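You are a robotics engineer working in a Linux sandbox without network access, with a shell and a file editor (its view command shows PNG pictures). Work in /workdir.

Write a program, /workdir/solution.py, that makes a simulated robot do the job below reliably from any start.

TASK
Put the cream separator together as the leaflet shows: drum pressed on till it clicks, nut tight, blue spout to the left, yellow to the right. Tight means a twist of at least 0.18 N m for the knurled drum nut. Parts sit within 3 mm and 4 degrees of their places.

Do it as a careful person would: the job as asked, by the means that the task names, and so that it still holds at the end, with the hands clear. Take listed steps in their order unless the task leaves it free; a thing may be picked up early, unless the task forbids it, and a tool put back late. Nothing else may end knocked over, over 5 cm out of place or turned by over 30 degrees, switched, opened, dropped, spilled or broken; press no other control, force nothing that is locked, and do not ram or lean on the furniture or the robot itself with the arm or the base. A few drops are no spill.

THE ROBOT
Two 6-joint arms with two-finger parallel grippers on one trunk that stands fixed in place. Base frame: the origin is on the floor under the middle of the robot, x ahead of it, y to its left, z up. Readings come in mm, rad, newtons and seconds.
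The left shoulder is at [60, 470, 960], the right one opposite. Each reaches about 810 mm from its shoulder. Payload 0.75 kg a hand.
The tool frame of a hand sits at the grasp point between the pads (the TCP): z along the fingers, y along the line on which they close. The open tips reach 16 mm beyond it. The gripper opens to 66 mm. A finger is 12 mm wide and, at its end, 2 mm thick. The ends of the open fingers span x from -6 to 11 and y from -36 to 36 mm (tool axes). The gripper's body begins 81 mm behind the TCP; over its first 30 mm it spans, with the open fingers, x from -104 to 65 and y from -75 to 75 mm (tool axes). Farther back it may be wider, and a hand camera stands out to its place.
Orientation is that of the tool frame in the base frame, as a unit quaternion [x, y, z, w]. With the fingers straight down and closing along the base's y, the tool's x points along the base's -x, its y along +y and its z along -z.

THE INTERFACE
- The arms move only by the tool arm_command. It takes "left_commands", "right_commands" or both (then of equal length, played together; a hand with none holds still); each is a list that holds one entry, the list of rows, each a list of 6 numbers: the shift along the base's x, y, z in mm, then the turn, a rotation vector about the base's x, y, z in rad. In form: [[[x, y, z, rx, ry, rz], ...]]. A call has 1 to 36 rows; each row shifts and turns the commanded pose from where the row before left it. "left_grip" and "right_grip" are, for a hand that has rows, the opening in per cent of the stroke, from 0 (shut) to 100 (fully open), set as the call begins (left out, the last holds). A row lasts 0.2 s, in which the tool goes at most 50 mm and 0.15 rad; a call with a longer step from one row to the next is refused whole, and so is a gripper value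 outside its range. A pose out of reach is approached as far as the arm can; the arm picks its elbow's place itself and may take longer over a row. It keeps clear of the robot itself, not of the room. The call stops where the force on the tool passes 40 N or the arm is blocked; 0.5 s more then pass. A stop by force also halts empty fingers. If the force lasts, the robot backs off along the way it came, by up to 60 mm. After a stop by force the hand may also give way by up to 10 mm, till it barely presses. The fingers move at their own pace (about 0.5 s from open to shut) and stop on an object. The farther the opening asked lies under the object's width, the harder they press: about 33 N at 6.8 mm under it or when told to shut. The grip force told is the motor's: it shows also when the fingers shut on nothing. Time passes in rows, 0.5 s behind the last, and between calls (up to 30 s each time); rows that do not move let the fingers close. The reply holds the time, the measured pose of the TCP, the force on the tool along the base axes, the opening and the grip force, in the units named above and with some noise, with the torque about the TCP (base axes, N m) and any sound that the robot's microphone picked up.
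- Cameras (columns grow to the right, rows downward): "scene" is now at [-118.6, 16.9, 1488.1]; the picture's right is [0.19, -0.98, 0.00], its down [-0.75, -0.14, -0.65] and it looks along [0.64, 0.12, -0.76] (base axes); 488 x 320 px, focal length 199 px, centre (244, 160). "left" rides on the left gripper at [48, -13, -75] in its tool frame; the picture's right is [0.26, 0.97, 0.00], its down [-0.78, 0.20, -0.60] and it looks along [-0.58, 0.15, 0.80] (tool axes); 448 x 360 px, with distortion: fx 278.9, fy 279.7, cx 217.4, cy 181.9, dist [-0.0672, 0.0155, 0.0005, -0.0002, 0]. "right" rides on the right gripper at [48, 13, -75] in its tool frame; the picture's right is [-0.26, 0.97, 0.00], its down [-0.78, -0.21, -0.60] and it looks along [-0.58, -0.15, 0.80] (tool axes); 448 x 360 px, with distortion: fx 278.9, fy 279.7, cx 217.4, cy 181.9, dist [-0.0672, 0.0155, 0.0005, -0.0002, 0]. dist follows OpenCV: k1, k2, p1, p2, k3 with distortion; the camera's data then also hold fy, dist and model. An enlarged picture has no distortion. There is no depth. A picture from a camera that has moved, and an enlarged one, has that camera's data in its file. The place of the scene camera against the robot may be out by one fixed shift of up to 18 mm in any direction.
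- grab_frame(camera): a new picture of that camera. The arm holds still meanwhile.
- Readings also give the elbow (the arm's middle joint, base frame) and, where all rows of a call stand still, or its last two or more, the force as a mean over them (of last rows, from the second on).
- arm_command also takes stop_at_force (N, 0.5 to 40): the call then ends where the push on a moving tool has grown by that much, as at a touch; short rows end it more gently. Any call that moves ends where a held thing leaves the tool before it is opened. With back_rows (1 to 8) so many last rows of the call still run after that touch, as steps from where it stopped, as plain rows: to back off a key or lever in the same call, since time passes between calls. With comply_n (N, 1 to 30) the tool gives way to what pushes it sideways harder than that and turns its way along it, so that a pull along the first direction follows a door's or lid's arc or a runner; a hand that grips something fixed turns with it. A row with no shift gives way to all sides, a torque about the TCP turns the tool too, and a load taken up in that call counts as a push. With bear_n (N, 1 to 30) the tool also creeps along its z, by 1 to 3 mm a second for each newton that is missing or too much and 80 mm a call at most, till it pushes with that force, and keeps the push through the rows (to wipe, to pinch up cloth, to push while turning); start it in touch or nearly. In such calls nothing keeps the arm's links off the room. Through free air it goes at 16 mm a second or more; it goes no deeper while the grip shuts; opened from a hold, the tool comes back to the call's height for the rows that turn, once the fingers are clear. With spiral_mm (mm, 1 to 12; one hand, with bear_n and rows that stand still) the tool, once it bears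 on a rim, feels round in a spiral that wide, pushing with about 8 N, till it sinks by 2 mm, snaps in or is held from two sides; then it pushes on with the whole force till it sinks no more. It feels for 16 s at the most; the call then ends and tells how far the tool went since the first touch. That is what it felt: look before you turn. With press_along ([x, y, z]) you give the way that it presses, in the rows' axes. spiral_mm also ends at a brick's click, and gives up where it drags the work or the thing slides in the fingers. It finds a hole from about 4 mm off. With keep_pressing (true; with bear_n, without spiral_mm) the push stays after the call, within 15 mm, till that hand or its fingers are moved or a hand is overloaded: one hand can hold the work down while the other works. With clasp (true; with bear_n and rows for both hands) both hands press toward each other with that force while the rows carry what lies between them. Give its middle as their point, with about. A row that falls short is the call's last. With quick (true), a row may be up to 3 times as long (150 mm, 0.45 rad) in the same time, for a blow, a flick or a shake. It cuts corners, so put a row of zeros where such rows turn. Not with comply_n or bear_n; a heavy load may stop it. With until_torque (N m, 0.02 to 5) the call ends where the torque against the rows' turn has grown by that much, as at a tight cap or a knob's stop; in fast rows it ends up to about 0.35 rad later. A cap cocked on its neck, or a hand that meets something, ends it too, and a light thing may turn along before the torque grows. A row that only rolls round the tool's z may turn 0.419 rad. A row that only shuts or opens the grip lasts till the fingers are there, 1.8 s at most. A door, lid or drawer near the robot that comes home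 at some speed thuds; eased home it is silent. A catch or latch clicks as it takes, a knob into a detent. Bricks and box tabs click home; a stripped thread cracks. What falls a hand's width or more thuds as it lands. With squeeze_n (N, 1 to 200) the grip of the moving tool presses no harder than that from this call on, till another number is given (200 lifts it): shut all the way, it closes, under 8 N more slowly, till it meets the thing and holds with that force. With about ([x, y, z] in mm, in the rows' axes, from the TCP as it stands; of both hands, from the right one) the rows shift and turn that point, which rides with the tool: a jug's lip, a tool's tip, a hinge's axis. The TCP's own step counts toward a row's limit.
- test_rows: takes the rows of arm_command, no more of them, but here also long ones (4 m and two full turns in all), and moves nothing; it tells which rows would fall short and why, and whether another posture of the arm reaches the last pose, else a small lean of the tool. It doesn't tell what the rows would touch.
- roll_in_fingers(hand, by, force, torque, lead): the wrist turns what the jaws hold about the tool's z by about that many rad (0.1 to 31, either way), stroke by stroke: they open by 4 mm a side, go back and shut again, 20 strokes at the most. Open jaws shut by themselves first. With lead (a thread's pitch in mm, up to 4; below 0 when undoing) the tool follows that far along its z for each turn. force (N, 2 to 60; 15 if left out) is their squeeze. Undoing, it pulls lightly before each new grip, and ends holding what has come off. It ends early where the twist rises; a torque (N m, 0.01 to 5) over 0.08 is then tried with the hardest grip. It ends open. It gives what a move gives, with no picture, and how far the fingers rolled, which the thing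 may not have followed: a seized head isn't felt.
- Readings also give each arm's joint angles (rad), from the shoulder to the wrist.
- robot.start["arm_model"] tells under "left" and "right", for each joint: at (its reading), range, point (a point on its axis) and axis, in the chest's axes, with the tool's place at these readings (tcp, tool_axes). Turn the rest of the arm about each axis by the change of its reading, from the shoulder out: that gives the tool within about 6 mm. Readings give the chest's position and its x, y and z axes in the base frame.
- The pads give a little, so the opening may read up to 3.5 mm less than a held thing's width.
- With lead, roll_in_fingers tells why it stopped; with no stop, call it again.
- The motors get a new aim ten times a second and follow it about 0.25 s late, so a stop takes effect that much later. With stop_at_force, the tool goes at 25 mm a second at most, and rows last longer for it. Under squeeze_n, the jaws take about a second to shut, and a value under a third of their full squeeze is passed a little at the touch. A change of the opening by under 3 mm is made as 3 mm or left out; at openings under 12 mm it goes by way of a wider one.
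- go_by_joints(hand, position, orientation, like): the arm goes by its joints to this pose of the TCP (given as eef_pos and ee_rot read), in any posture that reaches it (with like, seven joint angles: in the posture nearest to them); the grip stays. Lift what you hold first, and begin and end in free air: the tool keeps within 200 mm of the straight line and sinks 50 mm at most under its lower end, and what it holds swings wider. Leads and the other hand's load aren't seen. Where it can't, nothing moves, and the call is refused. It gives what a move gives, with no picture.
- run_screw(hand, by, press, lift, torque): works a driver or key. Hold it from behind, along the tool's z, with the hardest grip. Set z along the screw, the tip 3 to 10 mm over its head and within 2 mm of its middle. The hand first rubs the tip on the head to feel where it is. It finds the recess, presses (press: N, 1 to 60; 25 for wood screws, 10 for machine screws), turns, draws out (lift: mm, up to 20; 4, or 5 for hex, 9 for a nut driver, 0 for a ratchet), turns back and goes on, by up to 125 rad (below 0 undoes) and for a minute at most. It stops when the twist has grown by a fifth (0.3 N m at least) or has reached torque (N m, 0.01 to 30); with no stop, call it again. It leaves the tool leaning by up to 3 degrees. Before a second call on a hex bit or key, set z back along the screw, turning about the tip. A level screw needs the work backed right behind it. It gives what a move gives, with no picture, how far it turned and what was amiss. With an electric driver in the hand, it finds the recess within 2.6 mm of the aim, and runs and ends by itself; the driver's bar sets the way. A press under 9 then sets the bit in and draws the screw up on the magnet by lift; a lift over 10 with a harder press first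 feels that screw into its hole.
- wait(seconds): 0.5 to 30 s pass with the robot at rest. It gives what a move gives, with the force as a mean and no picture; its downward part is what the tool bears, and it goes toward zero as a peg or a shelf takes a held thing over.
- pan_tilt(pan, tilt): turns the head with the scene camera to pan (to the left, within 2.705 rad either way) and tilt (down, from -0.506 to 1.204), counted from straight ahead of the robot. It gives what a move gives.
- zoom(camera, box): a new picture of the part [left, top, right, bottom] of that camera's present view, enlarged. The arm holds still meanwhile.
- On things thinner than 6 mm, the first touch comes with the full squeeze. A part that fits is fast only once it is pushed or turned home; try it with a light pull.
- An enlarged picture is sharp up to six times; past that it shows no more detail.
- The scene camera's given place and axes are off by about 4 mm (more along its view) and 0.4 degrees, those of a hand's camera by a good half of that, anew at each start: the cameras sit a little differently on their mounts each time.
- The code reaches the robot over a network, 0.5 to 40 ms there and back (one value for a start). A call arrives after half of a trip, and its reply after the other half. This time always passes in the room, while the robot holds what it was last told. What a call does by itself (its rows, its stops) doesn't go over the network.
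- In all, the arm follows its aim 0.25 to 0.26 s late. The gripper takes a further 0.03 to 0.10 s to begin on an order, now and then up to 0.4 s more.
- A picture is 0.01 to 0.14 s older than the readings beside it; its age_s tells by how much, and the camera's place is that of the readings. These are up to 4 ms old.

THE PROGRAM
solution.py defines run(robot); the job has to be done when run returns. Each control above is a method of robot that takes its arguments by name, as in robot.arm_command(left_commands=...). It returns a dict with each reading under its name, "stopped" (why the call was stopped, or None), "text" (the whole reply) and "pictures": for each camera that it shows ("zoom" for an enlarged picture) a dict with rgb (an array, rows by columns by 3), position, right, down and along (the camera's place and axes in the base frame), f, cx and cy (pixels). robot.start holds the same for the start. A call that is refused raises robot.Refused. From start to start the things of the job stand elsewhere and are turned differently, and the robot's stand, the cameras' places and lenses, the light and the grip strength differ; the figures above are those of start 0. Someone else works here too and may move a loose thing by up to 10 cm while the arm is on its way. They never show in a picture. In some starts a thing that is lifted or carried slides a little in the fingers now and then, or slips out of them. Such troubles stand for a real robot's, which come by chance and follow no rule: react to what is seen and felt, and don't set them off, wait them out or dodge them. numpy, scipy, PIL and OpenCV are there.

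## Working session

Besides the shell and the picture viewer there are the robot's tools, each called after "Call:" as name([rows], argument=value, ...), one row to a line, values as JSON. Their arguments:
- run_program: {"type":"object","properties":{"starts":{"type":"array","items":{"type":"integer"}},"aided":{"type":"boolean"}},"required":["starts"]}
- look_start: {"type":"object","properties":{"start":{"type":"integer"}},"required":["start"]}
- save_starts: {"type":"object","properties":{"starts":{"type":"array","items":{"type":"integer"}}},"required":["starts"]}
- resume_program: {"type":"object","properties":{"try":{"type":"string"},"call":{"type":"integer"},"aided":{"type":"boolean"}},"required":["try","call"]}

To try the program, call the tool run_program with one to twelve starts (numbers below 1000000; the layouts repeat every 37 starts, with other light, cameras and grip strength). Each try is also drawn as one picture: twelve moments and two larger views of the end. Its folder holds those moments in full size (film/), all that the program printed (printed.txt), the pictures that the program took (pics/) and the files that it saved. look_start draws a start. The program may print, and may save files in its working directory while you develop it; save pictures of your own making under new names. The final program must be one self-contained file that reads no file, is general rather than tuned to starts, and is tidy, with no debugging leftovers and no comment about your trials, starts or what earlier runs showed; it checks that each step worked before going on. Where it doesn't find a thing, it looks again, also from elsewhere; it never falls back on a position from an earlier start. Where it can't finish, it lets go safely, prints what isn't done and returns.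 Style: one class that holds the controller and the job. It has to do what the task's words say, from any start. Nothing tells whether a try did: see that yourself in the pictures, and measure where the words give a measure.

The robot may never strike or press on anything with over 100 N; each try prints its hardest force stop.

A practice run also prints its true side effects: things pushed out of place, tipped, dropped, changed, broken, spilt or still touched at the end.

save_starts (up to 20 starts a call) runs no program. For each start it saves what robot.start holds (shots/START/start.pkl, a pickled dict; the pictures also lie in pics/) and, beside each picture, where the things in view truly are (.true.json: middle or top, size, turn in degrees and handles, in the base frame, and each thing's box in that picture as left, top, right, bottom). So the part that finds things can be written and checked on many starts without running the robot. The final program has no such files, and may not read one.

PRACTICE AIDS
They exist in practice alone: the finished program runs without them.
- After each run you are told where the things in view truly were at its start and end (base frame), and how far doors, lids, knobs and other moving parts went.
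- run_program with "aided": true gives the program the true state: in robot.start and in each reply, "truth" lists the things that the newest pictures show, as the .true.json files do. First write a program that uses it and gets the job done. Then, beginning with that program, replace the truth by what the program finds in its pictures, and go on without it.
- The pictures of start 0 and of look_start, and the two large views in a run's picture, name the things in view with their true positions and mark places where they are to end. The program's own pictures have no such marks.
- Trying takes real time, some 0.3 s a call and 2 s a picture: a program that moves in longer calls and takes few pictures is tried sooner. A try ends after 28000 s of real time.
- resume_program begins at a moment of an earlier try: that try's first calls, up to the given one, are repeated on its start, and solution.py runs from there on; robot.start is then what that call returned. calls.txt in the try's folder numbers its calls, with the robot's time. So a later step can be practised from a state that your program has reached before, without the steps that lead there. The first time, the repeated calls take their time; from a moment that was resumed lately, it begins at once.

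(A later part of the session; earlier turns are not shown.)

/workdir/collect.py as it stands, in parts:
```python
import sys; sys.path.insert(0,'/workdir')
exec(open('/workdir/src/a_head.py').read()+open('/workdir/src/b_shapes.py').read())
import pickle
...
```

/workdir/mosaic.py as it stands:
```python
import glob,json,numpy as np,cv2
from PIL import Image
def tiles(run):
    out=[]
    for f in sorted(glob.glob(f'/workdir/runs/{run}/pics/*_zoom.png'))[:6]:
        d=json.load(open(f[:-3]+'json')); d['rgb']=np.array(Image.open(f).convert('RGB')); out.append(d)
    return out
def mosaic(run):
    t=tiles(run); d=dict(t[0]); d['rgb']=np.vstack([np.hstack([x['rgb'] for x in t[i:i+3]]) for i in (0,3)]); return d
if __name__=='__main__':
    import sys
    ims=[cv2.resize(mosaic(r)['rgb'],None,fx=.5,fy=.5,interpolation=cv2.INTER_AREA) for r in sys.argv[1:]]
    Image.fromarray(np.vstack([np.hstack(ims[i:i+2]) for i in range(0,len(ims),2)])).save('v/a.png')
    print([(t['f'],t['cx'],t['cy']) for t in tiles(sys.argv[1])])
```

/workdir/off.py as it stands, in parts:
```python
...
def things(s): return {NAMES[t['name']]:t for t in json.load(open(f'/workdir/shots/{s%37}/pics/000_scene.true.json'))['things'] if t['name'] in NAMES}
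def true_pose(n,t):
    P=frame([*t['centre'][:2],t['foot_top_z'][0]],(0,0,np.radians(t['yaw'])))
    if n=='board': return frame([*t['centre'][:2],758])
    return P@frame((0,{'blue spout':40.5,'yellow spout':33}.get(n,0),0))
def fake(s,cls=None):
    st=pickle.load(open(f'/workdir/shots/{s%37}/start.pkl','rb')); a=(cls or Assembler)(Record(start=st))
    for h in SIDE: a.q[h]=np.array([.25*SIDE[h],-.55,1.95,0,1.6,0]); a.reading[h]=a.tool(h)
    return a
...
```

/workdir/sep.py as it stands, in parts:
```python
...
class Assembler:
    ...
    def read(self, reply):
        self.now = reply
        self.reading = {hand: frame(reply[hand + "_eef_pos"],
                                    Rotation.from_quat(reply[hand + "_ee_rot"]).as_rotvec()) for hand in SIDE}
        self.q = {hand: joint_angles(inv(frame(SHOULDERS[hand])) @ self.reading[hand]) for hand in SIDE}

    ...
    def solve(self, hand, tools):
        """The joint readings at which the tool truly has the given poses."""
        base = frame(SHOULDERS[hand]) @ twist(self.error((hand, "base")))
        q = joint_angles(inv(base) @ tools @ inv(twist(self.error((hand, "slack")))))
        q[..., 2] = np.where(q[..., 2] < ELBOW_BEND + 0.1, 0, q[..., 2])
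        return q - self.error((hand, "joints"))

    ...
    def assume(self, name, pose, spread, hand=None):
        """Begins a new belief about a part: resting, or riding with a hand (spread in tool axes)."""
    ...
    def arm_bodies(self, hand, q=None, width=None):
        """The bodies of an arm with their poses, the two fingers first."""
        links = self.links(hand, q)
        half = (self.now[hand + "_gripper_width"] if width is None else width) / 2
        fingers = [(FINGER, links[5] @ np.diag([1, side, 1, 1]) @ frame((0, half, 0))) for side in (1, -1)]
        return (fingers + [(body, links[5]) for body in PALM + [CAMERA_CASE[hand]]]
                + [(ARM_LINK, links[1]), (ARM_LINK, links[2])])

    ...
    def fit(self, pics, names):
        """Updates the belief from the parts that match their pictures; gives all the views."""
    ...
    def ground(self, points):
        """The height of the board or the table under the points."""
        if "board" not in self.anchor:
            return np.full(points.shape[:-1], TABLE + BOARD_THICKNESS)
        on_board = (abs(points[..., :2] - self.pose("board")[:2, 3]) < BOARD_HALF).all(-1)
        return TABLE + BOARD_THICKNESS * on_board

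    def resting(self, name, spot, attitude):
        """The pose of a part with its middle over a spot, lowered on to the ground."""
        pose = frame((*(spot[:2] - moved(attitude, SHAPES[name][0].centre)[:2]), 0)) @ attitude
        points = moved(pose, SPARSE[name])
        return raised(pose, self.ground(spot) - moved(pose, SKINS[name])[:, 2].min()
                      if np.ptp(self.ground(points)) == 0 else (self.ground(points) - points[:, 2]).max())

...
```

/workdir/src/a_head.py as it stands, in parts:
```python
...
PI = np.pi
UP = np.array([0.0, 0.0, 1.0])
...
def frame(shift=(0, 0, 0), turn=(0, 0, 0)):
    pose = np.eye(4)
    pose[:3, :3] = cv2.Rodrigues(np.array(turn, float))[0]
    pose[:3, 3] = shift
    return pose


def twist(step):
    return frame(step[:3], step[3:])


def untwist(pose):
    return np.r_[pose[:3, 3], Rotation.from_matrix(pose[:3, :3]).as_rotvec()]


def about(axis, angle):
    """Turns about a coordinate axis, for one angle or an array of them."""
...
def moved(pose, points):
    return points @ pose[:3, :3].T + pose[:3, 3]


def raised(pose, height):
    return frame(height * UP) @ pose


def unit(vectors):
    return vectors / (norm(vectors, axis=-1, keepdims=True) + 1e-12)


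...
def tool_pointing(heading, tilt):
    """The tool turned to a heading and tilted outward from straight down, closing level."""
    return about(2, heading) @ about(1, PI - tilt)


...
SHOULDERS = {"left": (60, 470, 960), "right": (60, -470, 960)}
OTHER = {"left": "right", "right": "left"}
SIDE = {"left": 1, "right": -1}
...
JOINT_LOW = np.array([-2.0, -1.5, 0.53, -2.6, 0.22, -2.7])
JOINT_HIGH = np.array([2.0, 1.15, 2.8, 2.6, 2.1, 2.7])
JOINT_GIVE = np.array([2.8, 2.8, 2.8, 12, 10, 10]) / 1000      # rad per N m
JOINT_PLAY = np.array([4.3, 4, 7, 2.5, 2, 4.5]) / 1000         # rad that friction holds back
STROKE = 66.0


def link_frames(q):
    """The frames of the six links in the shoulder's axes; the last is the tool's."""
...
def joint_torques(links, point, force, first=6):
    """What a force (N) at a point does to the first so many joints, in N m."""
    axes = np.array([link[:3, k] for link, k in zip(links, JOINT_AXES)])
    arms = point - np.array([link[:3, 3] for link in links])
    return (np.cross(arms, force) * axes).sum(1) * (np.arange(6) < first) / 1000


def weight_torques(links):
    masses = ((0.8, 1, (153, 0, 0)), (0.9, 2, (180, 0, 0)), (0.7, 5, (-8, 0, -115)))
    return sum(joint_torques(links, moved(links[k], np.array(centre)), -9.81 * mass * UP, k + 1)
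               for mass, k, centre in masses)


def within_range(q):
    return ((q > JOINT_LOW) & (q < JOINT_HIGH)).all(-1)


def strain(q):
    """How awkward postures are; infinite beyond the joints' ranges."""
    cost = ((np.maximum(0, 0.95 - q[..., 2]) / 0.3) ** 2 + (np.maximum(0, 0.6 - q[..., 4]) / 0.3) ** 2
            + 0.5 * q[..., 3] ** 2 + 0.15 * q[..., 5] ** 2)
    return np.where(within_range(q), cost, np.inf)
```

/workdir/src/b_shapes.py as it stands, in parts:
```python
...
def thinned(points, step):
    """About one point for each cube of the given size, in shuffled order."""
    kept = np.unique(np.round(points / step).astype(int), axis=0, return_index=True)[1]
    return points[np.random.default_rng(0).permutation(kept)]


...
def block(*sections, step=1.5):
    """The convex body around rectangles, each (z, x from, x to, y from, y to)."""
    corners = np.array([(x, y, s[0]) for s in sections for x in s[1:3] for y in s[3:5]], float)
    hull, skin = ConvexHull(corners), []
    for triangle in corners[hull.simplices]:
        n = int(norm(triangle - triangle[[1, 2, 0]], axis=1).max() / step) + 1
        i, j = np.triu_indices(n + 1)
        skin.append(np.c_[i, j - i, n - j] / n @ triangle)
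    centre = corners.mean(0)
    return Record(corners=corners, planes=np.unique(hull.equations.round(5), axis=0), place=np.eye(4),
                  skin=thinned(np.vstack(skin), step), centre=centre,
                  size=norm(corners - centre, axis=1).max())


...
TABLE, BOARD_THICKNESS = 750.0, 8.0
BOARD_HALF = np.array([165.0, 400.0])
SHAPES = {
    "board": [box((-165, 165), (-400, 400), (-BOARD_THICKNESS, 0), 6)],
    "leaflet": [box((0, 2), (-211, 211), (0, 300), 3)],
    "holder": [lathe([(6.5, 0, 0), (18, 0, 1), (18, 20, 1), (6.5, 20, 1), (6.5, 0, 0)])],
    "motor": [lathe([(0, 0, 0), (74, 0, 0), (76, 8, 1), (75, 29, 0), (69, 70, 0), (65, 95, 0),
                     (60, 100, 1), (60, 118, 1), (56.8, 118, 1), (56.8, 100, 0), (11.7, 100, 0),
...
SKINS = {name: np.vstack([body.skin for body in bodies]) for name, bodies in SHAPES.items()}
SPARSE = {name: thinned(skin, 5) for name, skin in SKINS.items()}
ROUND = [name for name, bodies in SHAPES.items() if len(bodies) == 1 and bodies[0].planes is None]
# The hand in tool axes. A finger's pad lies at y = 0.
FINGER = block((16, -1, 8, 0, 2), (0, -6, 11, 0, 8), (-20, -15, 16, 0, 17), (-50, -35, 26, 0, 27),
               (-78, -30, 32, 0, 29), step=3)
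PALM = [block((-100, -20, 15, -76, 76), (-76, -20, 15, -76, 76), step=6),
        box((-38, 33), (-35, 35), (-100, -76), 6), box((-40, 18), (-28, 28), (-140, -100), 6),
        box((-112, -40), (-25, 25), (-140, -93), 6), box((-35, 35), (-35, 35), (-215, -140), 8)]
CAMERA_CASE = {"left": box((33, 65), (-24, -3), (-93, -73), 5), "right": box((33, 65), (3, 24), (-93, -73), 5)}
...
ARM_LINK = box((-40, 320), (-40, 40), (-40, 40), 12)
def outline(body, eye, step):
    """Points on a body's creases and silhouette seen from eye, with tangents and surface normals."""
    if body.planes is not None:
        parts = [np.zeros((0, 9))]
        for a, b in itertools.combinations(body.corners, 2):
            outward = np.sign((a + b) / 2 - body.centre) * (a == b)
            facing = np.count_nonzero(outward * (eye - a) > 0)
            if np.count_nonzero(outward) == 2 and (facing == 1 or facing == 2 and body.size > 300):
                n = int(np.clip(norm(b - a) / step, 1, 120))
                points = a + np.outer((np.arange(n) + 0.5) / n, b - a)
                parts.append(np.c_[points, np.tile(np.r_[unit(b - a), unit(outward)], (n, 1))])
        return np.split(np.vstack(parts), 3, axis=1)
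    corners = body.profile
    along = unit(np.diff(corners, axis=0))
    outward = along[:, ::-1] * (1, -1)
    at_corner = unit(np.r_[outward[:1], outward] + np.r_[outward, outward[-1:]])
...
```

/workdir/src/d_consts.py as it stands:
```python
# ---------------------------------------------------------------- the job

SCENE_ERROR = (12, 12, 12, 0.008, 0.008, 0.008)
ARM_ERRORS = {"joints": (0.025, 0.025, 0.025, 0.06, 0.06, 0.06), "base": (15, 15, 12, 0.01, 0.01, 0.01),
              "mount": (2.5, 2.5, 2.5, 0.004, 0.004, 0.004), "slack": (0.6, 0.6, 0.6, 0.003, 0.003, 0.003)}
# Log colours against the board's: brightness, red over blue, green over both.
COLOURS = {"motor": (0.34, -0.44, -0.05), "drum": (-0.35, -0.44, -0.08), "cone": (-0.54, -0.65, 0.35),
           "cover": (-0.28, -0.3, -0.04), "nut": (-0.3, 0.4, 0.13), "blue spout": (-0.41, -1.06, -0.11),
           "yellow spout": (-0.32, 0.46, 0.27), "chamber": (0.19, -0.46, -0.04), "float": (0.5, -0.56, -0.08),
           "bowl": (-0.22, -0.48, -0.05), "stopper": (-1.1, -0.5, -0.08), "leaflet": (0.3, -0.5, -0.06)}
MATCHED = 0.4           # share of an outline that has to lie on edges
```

View /workdir/v/a.png

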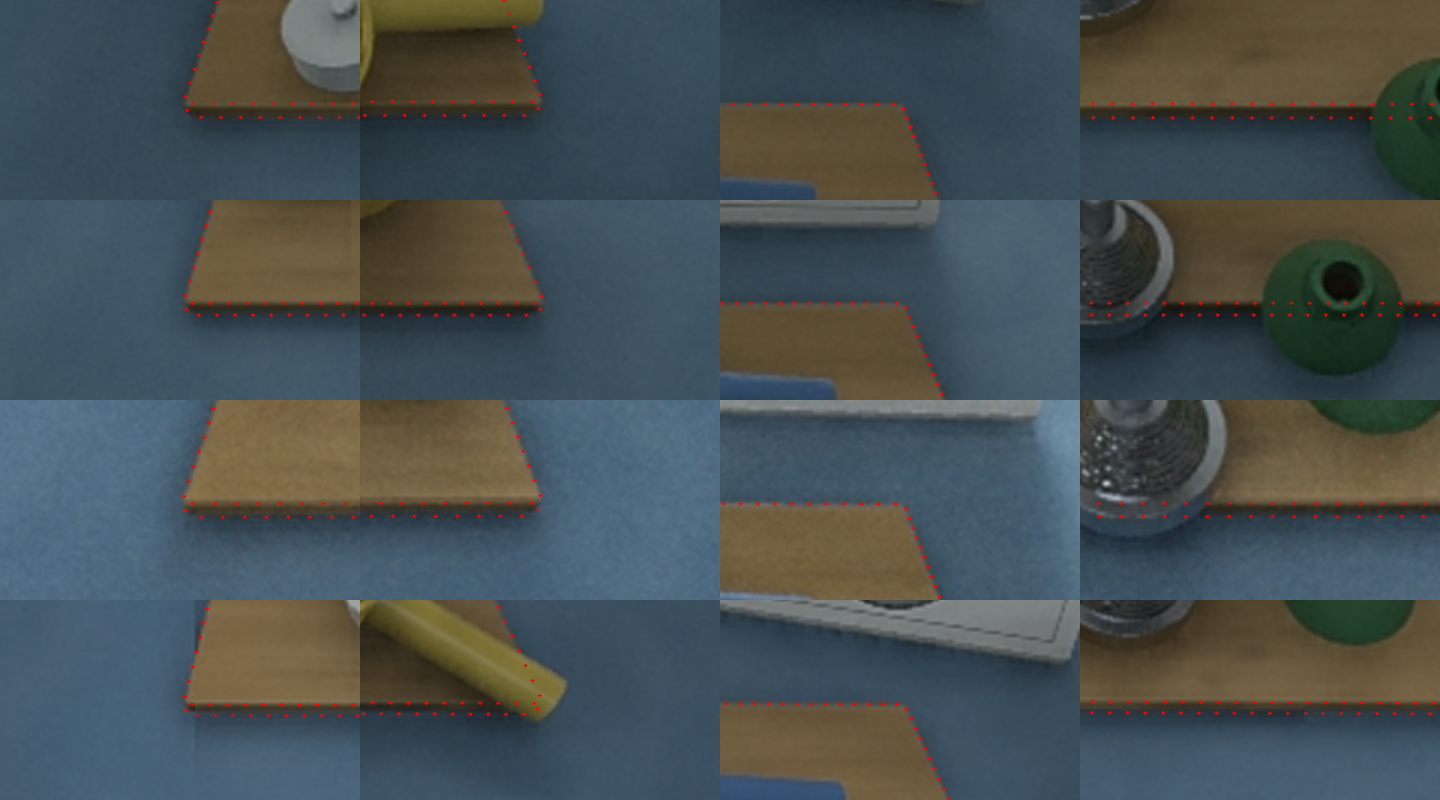

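```bash
cd /workdir; python - <<'E'
s=open('src/b_shapes.py').read()
s=s.replace('''            facing = np.count_nonzero(outward * (eye - a) > 0)
            if np.count_nonzero(outward) == 2 and (facing == 1 or facing == 2 and body.size > 300):''','''            if np.count_nonzero(outward) == 2 and np.count_nonzero(outward * (eye - a) > 0) == 1:''')
s=s.replace("(-BOARD_THICKNESS, 0), 6)","(-0.1, 0), 10)")
s=s.replace('''FINGER = block((16, -1, 8, 0, 2), (0, -6, 11, 0, 8), (-20, -15, 16, 0, 17), (-50, -35, 26, 0, 27),
               (-78, -30, 32, 0, 29), step=3)''','''FINGER = block((16, -1, 8, 0, 2), (0, -6, 11, 0, 8), (-20, -15, 16, 0, 17), (-50, -35, 26, 0, 27),
               (-78, -30, 32, 0, 29), step=4)
PAD = block((16, -1, 8, 0, 0.1), (0, -6, 11, 0, 0.1), (-20, -15, 16, 0, 0.1), step=1).skin''')
s=s.replace('''    return Record(corners=corners, planes=np.unique(hull.equations.round(5), axis=0), place=np.eye(4),
                  skin=thinned(np.vstack(skin), step), centre=centre,''','''    return Record(corners=corners, planes=np.unique(hull.equations.round(5), axis=0), place=np.eye(4),
                  skin=np.vstack([thinned(np.vstack(skin), step), corners]), centre=centre,''')
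open('src/b_shapes.py','w').write(s)
s=open('src/d_consts.py').read()
s=s.replace('''SCENE_ERROR =''','''# The parts in the leaflet's order, each with the height of its foot over the motor's when it is on.
SEATS = {"drum": 106.0, "cone": 120.0, "cover": 117.3, "nut": 161.3, "blue spout": 111.5, "yellow spout": 137.0,
         "chamber": 162.5, "float": 173.5, "bowl": 198.5, "stopper": 212.0}
HEADINGS = {"blue spout": PI, "yellow spout": 0.0, "stopper": PI / 2}
# How far over its seat a part first meets a close fit.
GATES = {"drum": 18, "cone": 24, "cover": 16, "nut": 14, "blue spout": 14, "yellow spout": 7, "chamber": 7,
         "float": 11, "bowl": 6, "stopper": 14}
# Where round parts are held: distance of the place from the axis, its width, the opening for it,
# the height of the fingers' lowest point and of the place's top, and what speaks against it.
HOLDS = {"drum": [(0, 13.8, 34, 37, 55.7, 0)], "cone": [(0, 21.6, 40, 22.5, 34, 0)],
         "cover": [(0, 34.6, 53, 30.5, 43, 0)], "nut": [(0, 28.8, 46, 2.5, 11, 0)],
         "blue spout": [(58.4, 3.2, 19, 14, 32, 0)],
         "yellow spout": [(0, 49.8, 64, 12.5, 22.4, 0), (58.4, 3.2, 19, 14, 32, 0.5)],
         "chamber": [(0, 53, 65, 14, 21.8, 0.5), (58.4, 3.2, 19, 20, 42, 0)],
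         "float": [(0, 43, 55, 7, 16, 0), (0, 8, 22, 19.7, 23, 3)], "bowl": [(90.1, 3.8, 24, 56, 84, 0)]}
TURNS = about(2, np.radians(np.arange(0, 360, 10)))
PARKED = {hand: np.array([0.25 * side, -0.55, 1.95, 0, 1.6, 0]) for hand, side in SIDE.items()}
MAP_CORNER, MAP_CELL, MAP_SHAPE = np.array([0.0, -900.0]), 2.0, (520, 900)

SCENE_ERROR =''')
s+='''def grips_of(name):
    """The ways to hold a part: kinds of grip, each as tool poses in the part's axes at several turns."""
    kinds = []
    for radius, width, opening, floor, top, cost in HOLDS.get(name, []):
        for tilt in np.radians(np.arange(0, 70 if radius else 115, 7.5)):
            pad = moved(tool_pointing(0, tilt), PAD[PAD[:, 2] > (-20 if tilt < 1.2 else -2)])
            reach = pad[pad[:, 2] < pad[:, 2].min() + top - floor, 0]
            middle = (reach.min() + reach.max()) / 2 if radius else reach.mean()
            for side in {radius, -radius}:
                tool = frame((-middle, side, floor - pad[:, 2].min())) @ tool_pointing(0, tilt)
                kinds.append(Record(tools=TURNS @ tool, opening=opening, cost=cost + 1.5 * tilt ** 2, wall=radius,
                                    width=width + (np.ptp(reach) ** 2 / (8 * radius) if radius else 0),
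                                    contact=np.array([0, side, (floor + top) / 2])))
    if name == "stopper":
        places = [(0, 96, 12, 30, 0, 0), (-12, 96, 12, 30, 0, 0.3), (0, 96, 44, 62, PI / 2, 0.5)]
        places += [(0, height, 9, 26, turn, 2) for height in (70, 45) for turn in np.radians([0, 45, 90, 135])]
        for (along, height, width, opening, turn, cost), depth in itertools.product(places, (8, 3)):
            for tilt in np.radians(np.arange(0 if height > 90 else 45, 136, 7.5)):
                tool = frame((along, 0, height)) @ tool_pointing(0, tilt) @ frame((-3.5, 0, depth - 16))
                kinds.append(Record(tools=about(2, turn + np.array([0, PI])) @ tool, opening=opening, width=width,
                                    cost=cost + 0.5 * tilt ** 2 + (depth < 8), wall=0,
                                    contact=np.array([0, 0, height])))
    return kinds


def map_cells(points):
    cells = ((points[:, :2] - MAP_CORNER) / MAP_CELL).astype(int).clip(0, np.subtract(MAP_SHAPE, 1))
    return cells[:, 0], cells[:, 1]


'''
open('src/d_consts.py','w').write(s)
E
cat > src/h_motion.py <<'E'
    # ------------------------------------------------------------ moving

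    def command_for(self, hand, q, sense=0.0, push=0.0):
        """The pose to command so that the soft joints, moving in a sense, rest at q and push down."""
        links = link_frames(q)
        weight, effort = weight_torques(links), joint_torques(links, links[5][:3, 3], -push * UP)
        play = JOINT_PLAY + (0, 0.001 * abs(weight[1]), 0, 0, 0, 0)
        sense = np.clip(sense + effort / 0.1, -1, 1)
        return frame(SHOULDERS[hand]) @ link_frames(q + JOINT_GIVE * (effort - weight) + play * sense)[5]

    def send(self, hand, poses, **options):
        """Plays commanded poses as rows; tells whether they all ran."""
        rows = []
        for pose in poses:
            step = np.r_[(pose - self.aim[hand])[:3, 3], untwist(pose @ inv(self.aim[hand]))[3:]]
            count = int(max(norm(step[:3]) / 48, norm(step[3:]) / 0.145)) + 1
            rows += [(step / count).tolist()] * count
            self.aim[hand] = pose
        for first in range(0, len(rows), 36):
            self.read(self.robot.arm_command(**{hand + "_commands": [rows[first:first + 36]]}, **options))
            if self.now["stopped"] or "out of reach" in self.now["text"]:
                self.aim[hand], self.trim[hand] = self.command_for(hand, self.q[hand]), np.zeros(6)
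                return False
        return True

    def drive(self, hand, path, speed=30.0, push=0.0, learn=True, **options):
        """Follows joint angles from where the arm is, at so many mm a row, easing in and out."""
        fine = [self.q[hand]]
        for q in path:
            fine += list(np.linspace(fine[-1], q, int(abs(q - fine[-1]).max() / 0.05) + 2)[1:])
        tools = [link_frames(q)[5] for q in fine]
        steps = np.array([untwist(inv(a) @ b) for a, b in zip(tools, tools[1:])])
        way = np.r_[0, np.cumsum(np.maximum(norm(steps[:, :3], axis=1) / speed, norm(steps[:, 3:], axis=1) / 0.11))]
        count = int(way[-1]) + (3 if way[-1] > 1.5 else 2)
        pace = np.minimum(np.minimum(np.arange(count), np.arange(count)[::-1]) + 1, 3)
        marks = np.cumsum(pace) / pace.sum() * way[-1]
        poses, last, sense = [], fine[0], np.zeros(6)
        for q in np.stack([np.interp(marks, way, column) for column in np.transpose(fine)], 1):
            sense = np.clip(sense + (q - last) / (0.001, 0.001, 0.002, 0.003, 0.003, 0.004), -1, 1)
            poses.append(self.command_for(hand, q + self.trim[hand], sense, push))
            last = q
        done = self.send(hand, poses, **options)
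        if done and learn:
            self.trim[hand] += 0.5 * np.clip(fine[-1] - self.q[hand], -0.012, 0.012)
        return done

    def grip(self, hand, opening, **options):
        self.opening[hand] = opening
        self.send(hand, [self.aim[hand]] * 3, **{hand + "_grip": min(100 * opening / STROKE, 100)}, **options)
        return self.now[hand + "_gripper_width"]

    def line(self, hand, start, end):
        """Joint angles along a straight move of the tool, or None if it leaves the joints' ranges."""
        step = untwist(inv(start) @ end)
        shares = np.linspace(0, 1, int(norm(step[:3]) / 8 + norm(step[3:]) / 0.1) + 2)[1:]
        path = self.solve(hand, np.array([start @ twist(share * step) for share in shares]))
        return list(path) if within_range(path, 0.08).all() else None

    def slide(self, hand, tool, speed=12.0, **options):
        """Moves the tool straight to a pose."""
        path = self.line(hand, self.tool(hand), tool)
        return path is not None and self.drive(hand, path, speed, **options)

    def settle(self, hand, tool, tolerance=0.6):
        """Corrects until the tool is at a pose; tells whether it got near."""
        for _ in range(4):
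            miss = untwist(inv(tool) @ self.tool(hand))
            if norm(miss[:3]) + 50 * norm(miss[3:]) < tolerance or not self.slide(hand, tool):
                break
        return norm(untwist(inv(tool) @ self.tool(hand))[:3]) < tolerance + 2

    # ------------------------------------------------------------ keeping clear

    def terrain(self, hand=None, without=None, extra=()):
        """Height maps of all that stands in a hand's way, with a narrow and a wide margin."""
        spots = MAP_CORNER + MAP_CELL * (np.indices(MAP_SHAPE).transpose(1, 2, 0) + 0.5)
        heights = np.where(spots[..., 0] < TRUNK_FRONT, TRUNK_TOP, self.ground(spots)).astype(np.float32)
        clouds = [moved(self.pose(name), SKINS[name]) for name in self.anchor
                  if name not in (without, "board") and self.held.get(name, "") != hand]
        if hand:
            clouds += [moved(pose, body.skin) + shift for body, pose in self.arm_bodies(OTHER[hand])
                       for shift in ((8, 8, 8), (8, -8, 8), (-8, 8, 8), (-8, -8, 8))]
        points = np.vstack(clouds + list(extra))
        np.maximum.at(heights, map_cells(points), points[:, 2].astype(np.float32))
        return Record(narrow=cv2.dilate(heights, np.ones((3, 3))) + 1.0,
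                      wide=cv2.dilate(heights, cv2.getStructuringElement(cv2.MORPH_ELLIPSE, (15, 15))) + 12.0)

    def hand_points(self, hand, width):
        """Points on a hand in tool axes, with the part that it holds."""
        finger = FINGER.skin + (0, width / 2, 0)
        palm = [body.skin + 3 * unit(body.skin - body.centre) for body in PALM + [CAMERA_CASE[hand]]]
        return np.vstack([finger, finger * (1, -1, 1)] + palm)

    def clearance(self, hand, q, points, heights):
        """How far the given points of the tool and the forearm stay above a height map."""
        links = self.links(hand, q)
        points = np.vstack([moved(links[5], points), moved(links[2], ARM_LINK.skin)])
        return (points[:, 2] - heights[map_cells(points)]).min()

    def route(self, hand, goal, opening):
        """A clear path to the joint angles: straight, or by way of raised ends."""
        terrain = self.terrain(hand)
        points = np.vstack([self.hand_points(hand, opening)] + [
            moved(inv(self.tool(hand)) @ self.pose(name), SPARSE[name]) for name in self.held
            if self.held[name] == hand])

        def exits(q):
            tool = self.links(hand, q)[5]
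            homeward = unit(np.r_[SHOULDERS[hand][:2] - tool[:2, 3], 0])
            floor = min(0, self.clearance(hand, q, points, terrain.narrow)) - 0.5
            for rise, back in ((0, 0), (25, 0), (50, 0), (50, 40), (90, 0), (90, 50), (90, 110), (140, 0),
                               (140, 70), (140, 150), (200, 0), (200, 100), (200, 200), (270, 120), (30, 100)):
                path = self.line(hand, tool, frame(rise * UP + back * homeward) @ tool)
                if (path is not None and self.clearance(hand, path[-1], points, terrain.wide) > 0
                        and all(self.clearance(hand, p, points, terrain.narrow) > floor for p in path)):
                    yield rise + back, path

        def free(a, b):
            return all(self.clearance(hand, q, points, terrain.wide) > 0
                       for q in np.linspace(a, b, int((abs(b - a) @ (60, 50, 35, 20, 20, 12))) + 2))

        pairs = sorted(itertools.product(exits(self.q[hand]), exits(goal)), key=lambda pair: pair[0][0] + pair[1][0])
        for detour in ([], [PARKED[hand] * (0, 1, 1, 1, 1, 1) + (goal[0], 0, 0, 0, 0, 0)], [PARKED[hand]]):
            for (_, out), (_, back) in pairs:
                stops = [out[-1], *detour, back[-1]]
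                if all(free(a, b) for a, b in zip(stops, stops[1:])):
                    return out + detour + back[::-1] + [goal]
        return None

    def travel(self, hand, goal, opening=None):
        """Takes a hand to the joint angles through free air; an empty one changes its opening there."""
        width = self.now[hand + "_gripper_width"]
        path = self.route(hand, goal, width if opening is None else opening)
        if path is None:
            return False
        if opening is not None and abs(opening - width) > 2:
            self.grip(hand, opening)
        return self.drive(hand, path)

    def park(self, hand):
        return abs(self.q[hand] - PARKED[hand]).max() < 0.1 or self.travel(hand, PARKED[hand])

E
python - <<'E'
s=open('/workdir/src/a_head.py').read()
s=s.replace('''def within_range(q):
    return ((q > JOINT_LOW) & (q < JOINT_HIGH)).all(-1)''','''def within_range(q, slack=0.0):
    return ((q > JOINT_LOW - slack) & (q < JOINT_HIGH + slack)).all(-1)''')
s=s.replace("STROKE = 66.0\n","STROKE = 66.0\nTRUNK_FRONT, TRUNK_TOP = 190.0, 850.0\n")
open('/workdir/src/a_head.py','w').write(s)
E
cat > src/i_plan.py <<'E'
    # ------------------------------------------------------------ planning

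    def seat(self, name):
        return raised(self.pose("motor"), SEATS[name]) @ about(2, HEADINGS.get(name, 0.0))

    def goals(self, name):
        """The poses in which a part may be set on the separator, with what speaks against each."""
        seat = raised(self.seat(name), DROPS.get(name, 0))
        if name == "stopper":
            return [(seat @ turn, 0 if i % 18 == 0 else 12) for i, turn in enumerate(TURNS)]
        return [(seat, 0)]

    def stages(self, name, terrain):
        """Poses on free parts of the board where a part can be put down to be taken anew."""
        if name == "stopper":
            attitudes = TURNS[::3] @ LYING
        else:
            attitudes = TURNS[:1] if name in ROUND else TURNS[::3]
        foot = SPARSE[name][SPARSE[name][:, 2] < 3] if name != "stopper" else SPARSE[name]
        board, found = self.pose("board")[:3, 3], []
        for x, y in itertools.product(np.arange(-140, 70, 25), np.arange(-330, 331, 30)):
            for attitude in attitudes:
                pose = frame(board + (x, y, 0) - moved(attitude, SHAPES[name][0].centre) * (1, 1, 0)) @ attitude
                pose = raised(pose, -moved(attitude, SPARSE[name])[:, 2].min())
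                if ((abs(moved(pose, foot) - board)[:, :2] < BOARD_HALF + (15 if name in WIDE else -8)).all()
                        and terrain.wide[map_cells(moved(pose, SPARSE[name][:400]))].max() < board[2] + 13):
                    found.append(pose)
        found.sort(key=lambda pose: pose[0, 3] + 0.4 * abs(pose[1, 3]))
        return [(pose, 4.0) for pose in found[:500:1 + min(len(found), 500) // 150]]

    @staticmethod
    def hover_height(name, pose, terrain):
        """How far a part has to rise from a pose to be free of what is under it."""
        points = moved(pose, SPARSE[name])
        return max(terrain.narrow[map_cells(points)].max() - points[:, 2].min(), 5) + 9

    def way_in(self, hand, tool, opening, terrain):
        """The pose from which the open hand can come straight to a tool pose, if there is one."""
        points = self.hand_points(hand, opening)
        there = moved(tool, points)
        if (there[:, 2] < terrain.narrow[map_cells(there)]).any():
            return None
        for upward in (0, 0.6, 3):
            outside = frame(45 * unit(upward * UP - tool[:3, 2])) @ tool
            path = self.line(hand, tool, outside)
            if (path is not None and within_range(path[-1])
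                    and all(self.clearance(hand, q, points, terrain.narrow) > 0 for q in path)):
                return outside
        return None

    def end_costs(self, hand, name, pose, tools, terrain):
        """What speaks against having a part at a pose, and just above it, with each of the grips."""
        tools = pose @ tools
        low, high = (strain(self.solve(hand, raised(tools, rise)))
                     for rise in (0, self.hover_height(name, pose, terrain)))
        return (low + high) / 2 + np.where(tools[..., 2, 2] > -0.05, np.inf, 0)

    def plan(self, name, goals, start=None, extra=(), must_stage=False):
        """The next move of a part toward one of the goals: straight there, else to a stage."""
        start = self.pose(name) if start is None else start
        kinds, hands = grips_of(name), list(SIDE)
        tools, base = np.array([kind.tools for kind in kinds]), np.array([kind.cost for kind in kinds])[:, None]
        bare = self.terrain(without=name)
        later = self.terrain(without=name, extra=extra)
        maps = [self.terrain(without=name, extra=[moved(start, SKINS[name])])] + [later] * len(goals)
        ends, sound = [(start, 0.0)] + goals, set()

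        def costs_at(i):
            return np.array([self.end_costs(hand, name, ends[i][0], tools, maps[i] if i else bare)
                             for hand in hands]) + ends[i][1] + base / 2

        def joined(costs):
            return costs.min(-1, keepdims=True) if name in ROUND else costs

        def leg(first, lasts):
            """The cheapest hand and grip from one end to one of several, as (end, hand, kind, turn) twice."""
            total = joined(costs[first]) + joined(costs[lasts])
            last, hand, kind, turn = np.unravel_index(total.argmin(), total.shape)
            return [(end, hand, kind, costs[end, hand, kind].argmin() if name in ROUND else turn)
                    for end in (first, lasts[last])]

        def holds(entry):
            end, hand, kind, turn = entry
            if entry not in sound and self.way_in(hands[hand], ends[end][0] @ tools[kind, turn],
                                                  kinds[kind].opening, maps[end]) is None:
                costs[entry] = np.inf
                return False
            sound.add(entry)
            return True

        costs, finals = np.array([costs_at(i) for i in range(len(ends))]), list(range(1, len(ends)))
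        stages = []
        for _ in range(6000):
            onward = joined(costs[finals]).min(0)
            direct = np.inf if must_stage else (joined(costs[0]) + onward).min()
            if direct > 11 and not stages:
                more = self.stages(name, later)
                stages = list(range(len(ends), len(ends) + len(more))) or [0]
                ends, maps = ends + more, maps + [later] * len(more)
                costs = np.array(list(costs) + [costs_at(i) for i in range(len(costs), len(ends))], np.float32)
            staged = np.array([np.inf])
            if stages and stages[0]:
                between = joined(costs[stages[0]:])
                staged = sum((between + end).min((1, 2, 3)) for end in (joined(costs[0]), onward))
            if min(direct, staged.min()) == np.inf:
                return None
            stage = stages[staged.argmin()] if staged.min() < direct else None
            entries = leg(0, finals) if stage is None else leg(0, [stage]) + leg(stage, finals)
            if all(holds(entry) for entry in entries):
                (_, hand, kind, turn), (end, _, _, end_turn) = entries[:2]
                return Record(name=name, hand=hands[hand], kind=kinds[kind], tool=tools[kind, turn],
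                              goal=ends[end][0] @ tools[kind, end_turn] @ inv(tools[kind, turn]),
                              final=stage is None, cost=min(direct, staged.min()))
        return None

E
python - <<'E'
s=open('/workdir/src/d_consts.py').read()
s=s.replace("TURNS =","DROPS = {\"float\": 5.5}\nWIDE = (\"blue spout\", \"yellow spout\", \"chamber\", \"bowl\")\nLYING = about(0, 1.617)\nTURNS =")
open('/workdir/src/d_consts.py','w').write(s)
E
cat > t6.py <<'E'
from off import *
def setup(s):
    a=fake(s); th=things(s)
    for n in th:
        P=true_pose(n,th[n]); t=th[n]
        if n=='motor': P=frame(P[:3,3])
        if t['tilt']>45: P=a.resting(n,np.array(t['centre']),about(2,np.radians({1:36,17:-68,25:-94}[s]))@LYING)
        elif t['tilt']: P=frame([*t['centre'][:2],752])
        a.assume(n,P,[0]*6)
        if 'board' not in a.anchor: a.assume('board',true_pose('board',th['board']),[0]*6)
    a.assume('holder',a.pose('motor')@frame((40,145,0)),[0]*6); return a
def desc(a,m):
    T=a.pose(m.name)@m.tool; G=m.goal@m.tool; t=lambda T:np.degrees(np.arccos(-T[2,2]))
    return f"{m.hand[0].upper()}{m.kind.width:.0f}/{t(T):.0f}"+(f"-{t(G):.0f}" if abs(t(G)-t(T))>3 else '')+f"c{m.cost:.0f}"
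if __name__=='__main__':
  for s in map(int,sys.argv[1:]):
    a=setup(s); t0=time.time(); out=f'{s}: '
    for n in SEATS:
        out+=' '+n[:3]+':'
        for k in range(3):
            m=a.plan(n,a.goals(n))
            if m is None: out+='NONE'; break
            out+=desc(a,m)+('' if m.final else '>')
            if m.final: break
            a.assume(n,m.goal,[0]*6)
        a.assume(n,a.seat(n),[0]*6)
    print(out,'%.0fs'%(time.time()-t0),flush=True)
E
timeout 550 python t6.py 0 1 2 3 20
```

```text
0:  dru:L14/38c1 con:L22/38c1 cov:L35/38c1 nut:R29/45c2 blu:R4/0c9>L5/38c1 yel:R6/45c3 cha:L5/38c2 flo:L43/38c2 bow:L5/38c2 sto:NONE 1s
1:  dru:R14/15c0 con:R22/15c0 cov:R35/15c0 nut:R29/15c0 blu:R4/0c1 yel:R50/8c0 cha:R4/8c0 flo:R8/45c5 bow:L5/15c8>R5/8c0 sto:NONE 1s
2:  dru:R14/30c1 con:R22/30c1 cov:L35/45c1 nut:R29/30c1 blu:R4/0c9>R4/23c0 yel:R50/30c2 cha:R5/38c1 flo:L43/38c2 bow:L5/38c1 sto:NONE 1s
3:  dru:R14/23c0 con:R22/23c1 cov:R35/23c1 nut:R29/15c1 blu:R4/8c1 yel:R4/0c1 cha:R5/30c0 flo:L43/45c3 bow:L5/0c8>R5/23c0 sto:L12/75c5 1s
20:  dru:R14/45c2 con:R22/45c3 cov:R35/52c3 nut:R29/45c2 blu:R4/15c10>R6/45c2 yel:R6/45c4 cha:L4/0c10>L4/0c10>L4/0c10> flo:L8/60c6 bow:L5/8c10>L5/0c10>L5/0c10> sto:L12/68c16 3s
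```

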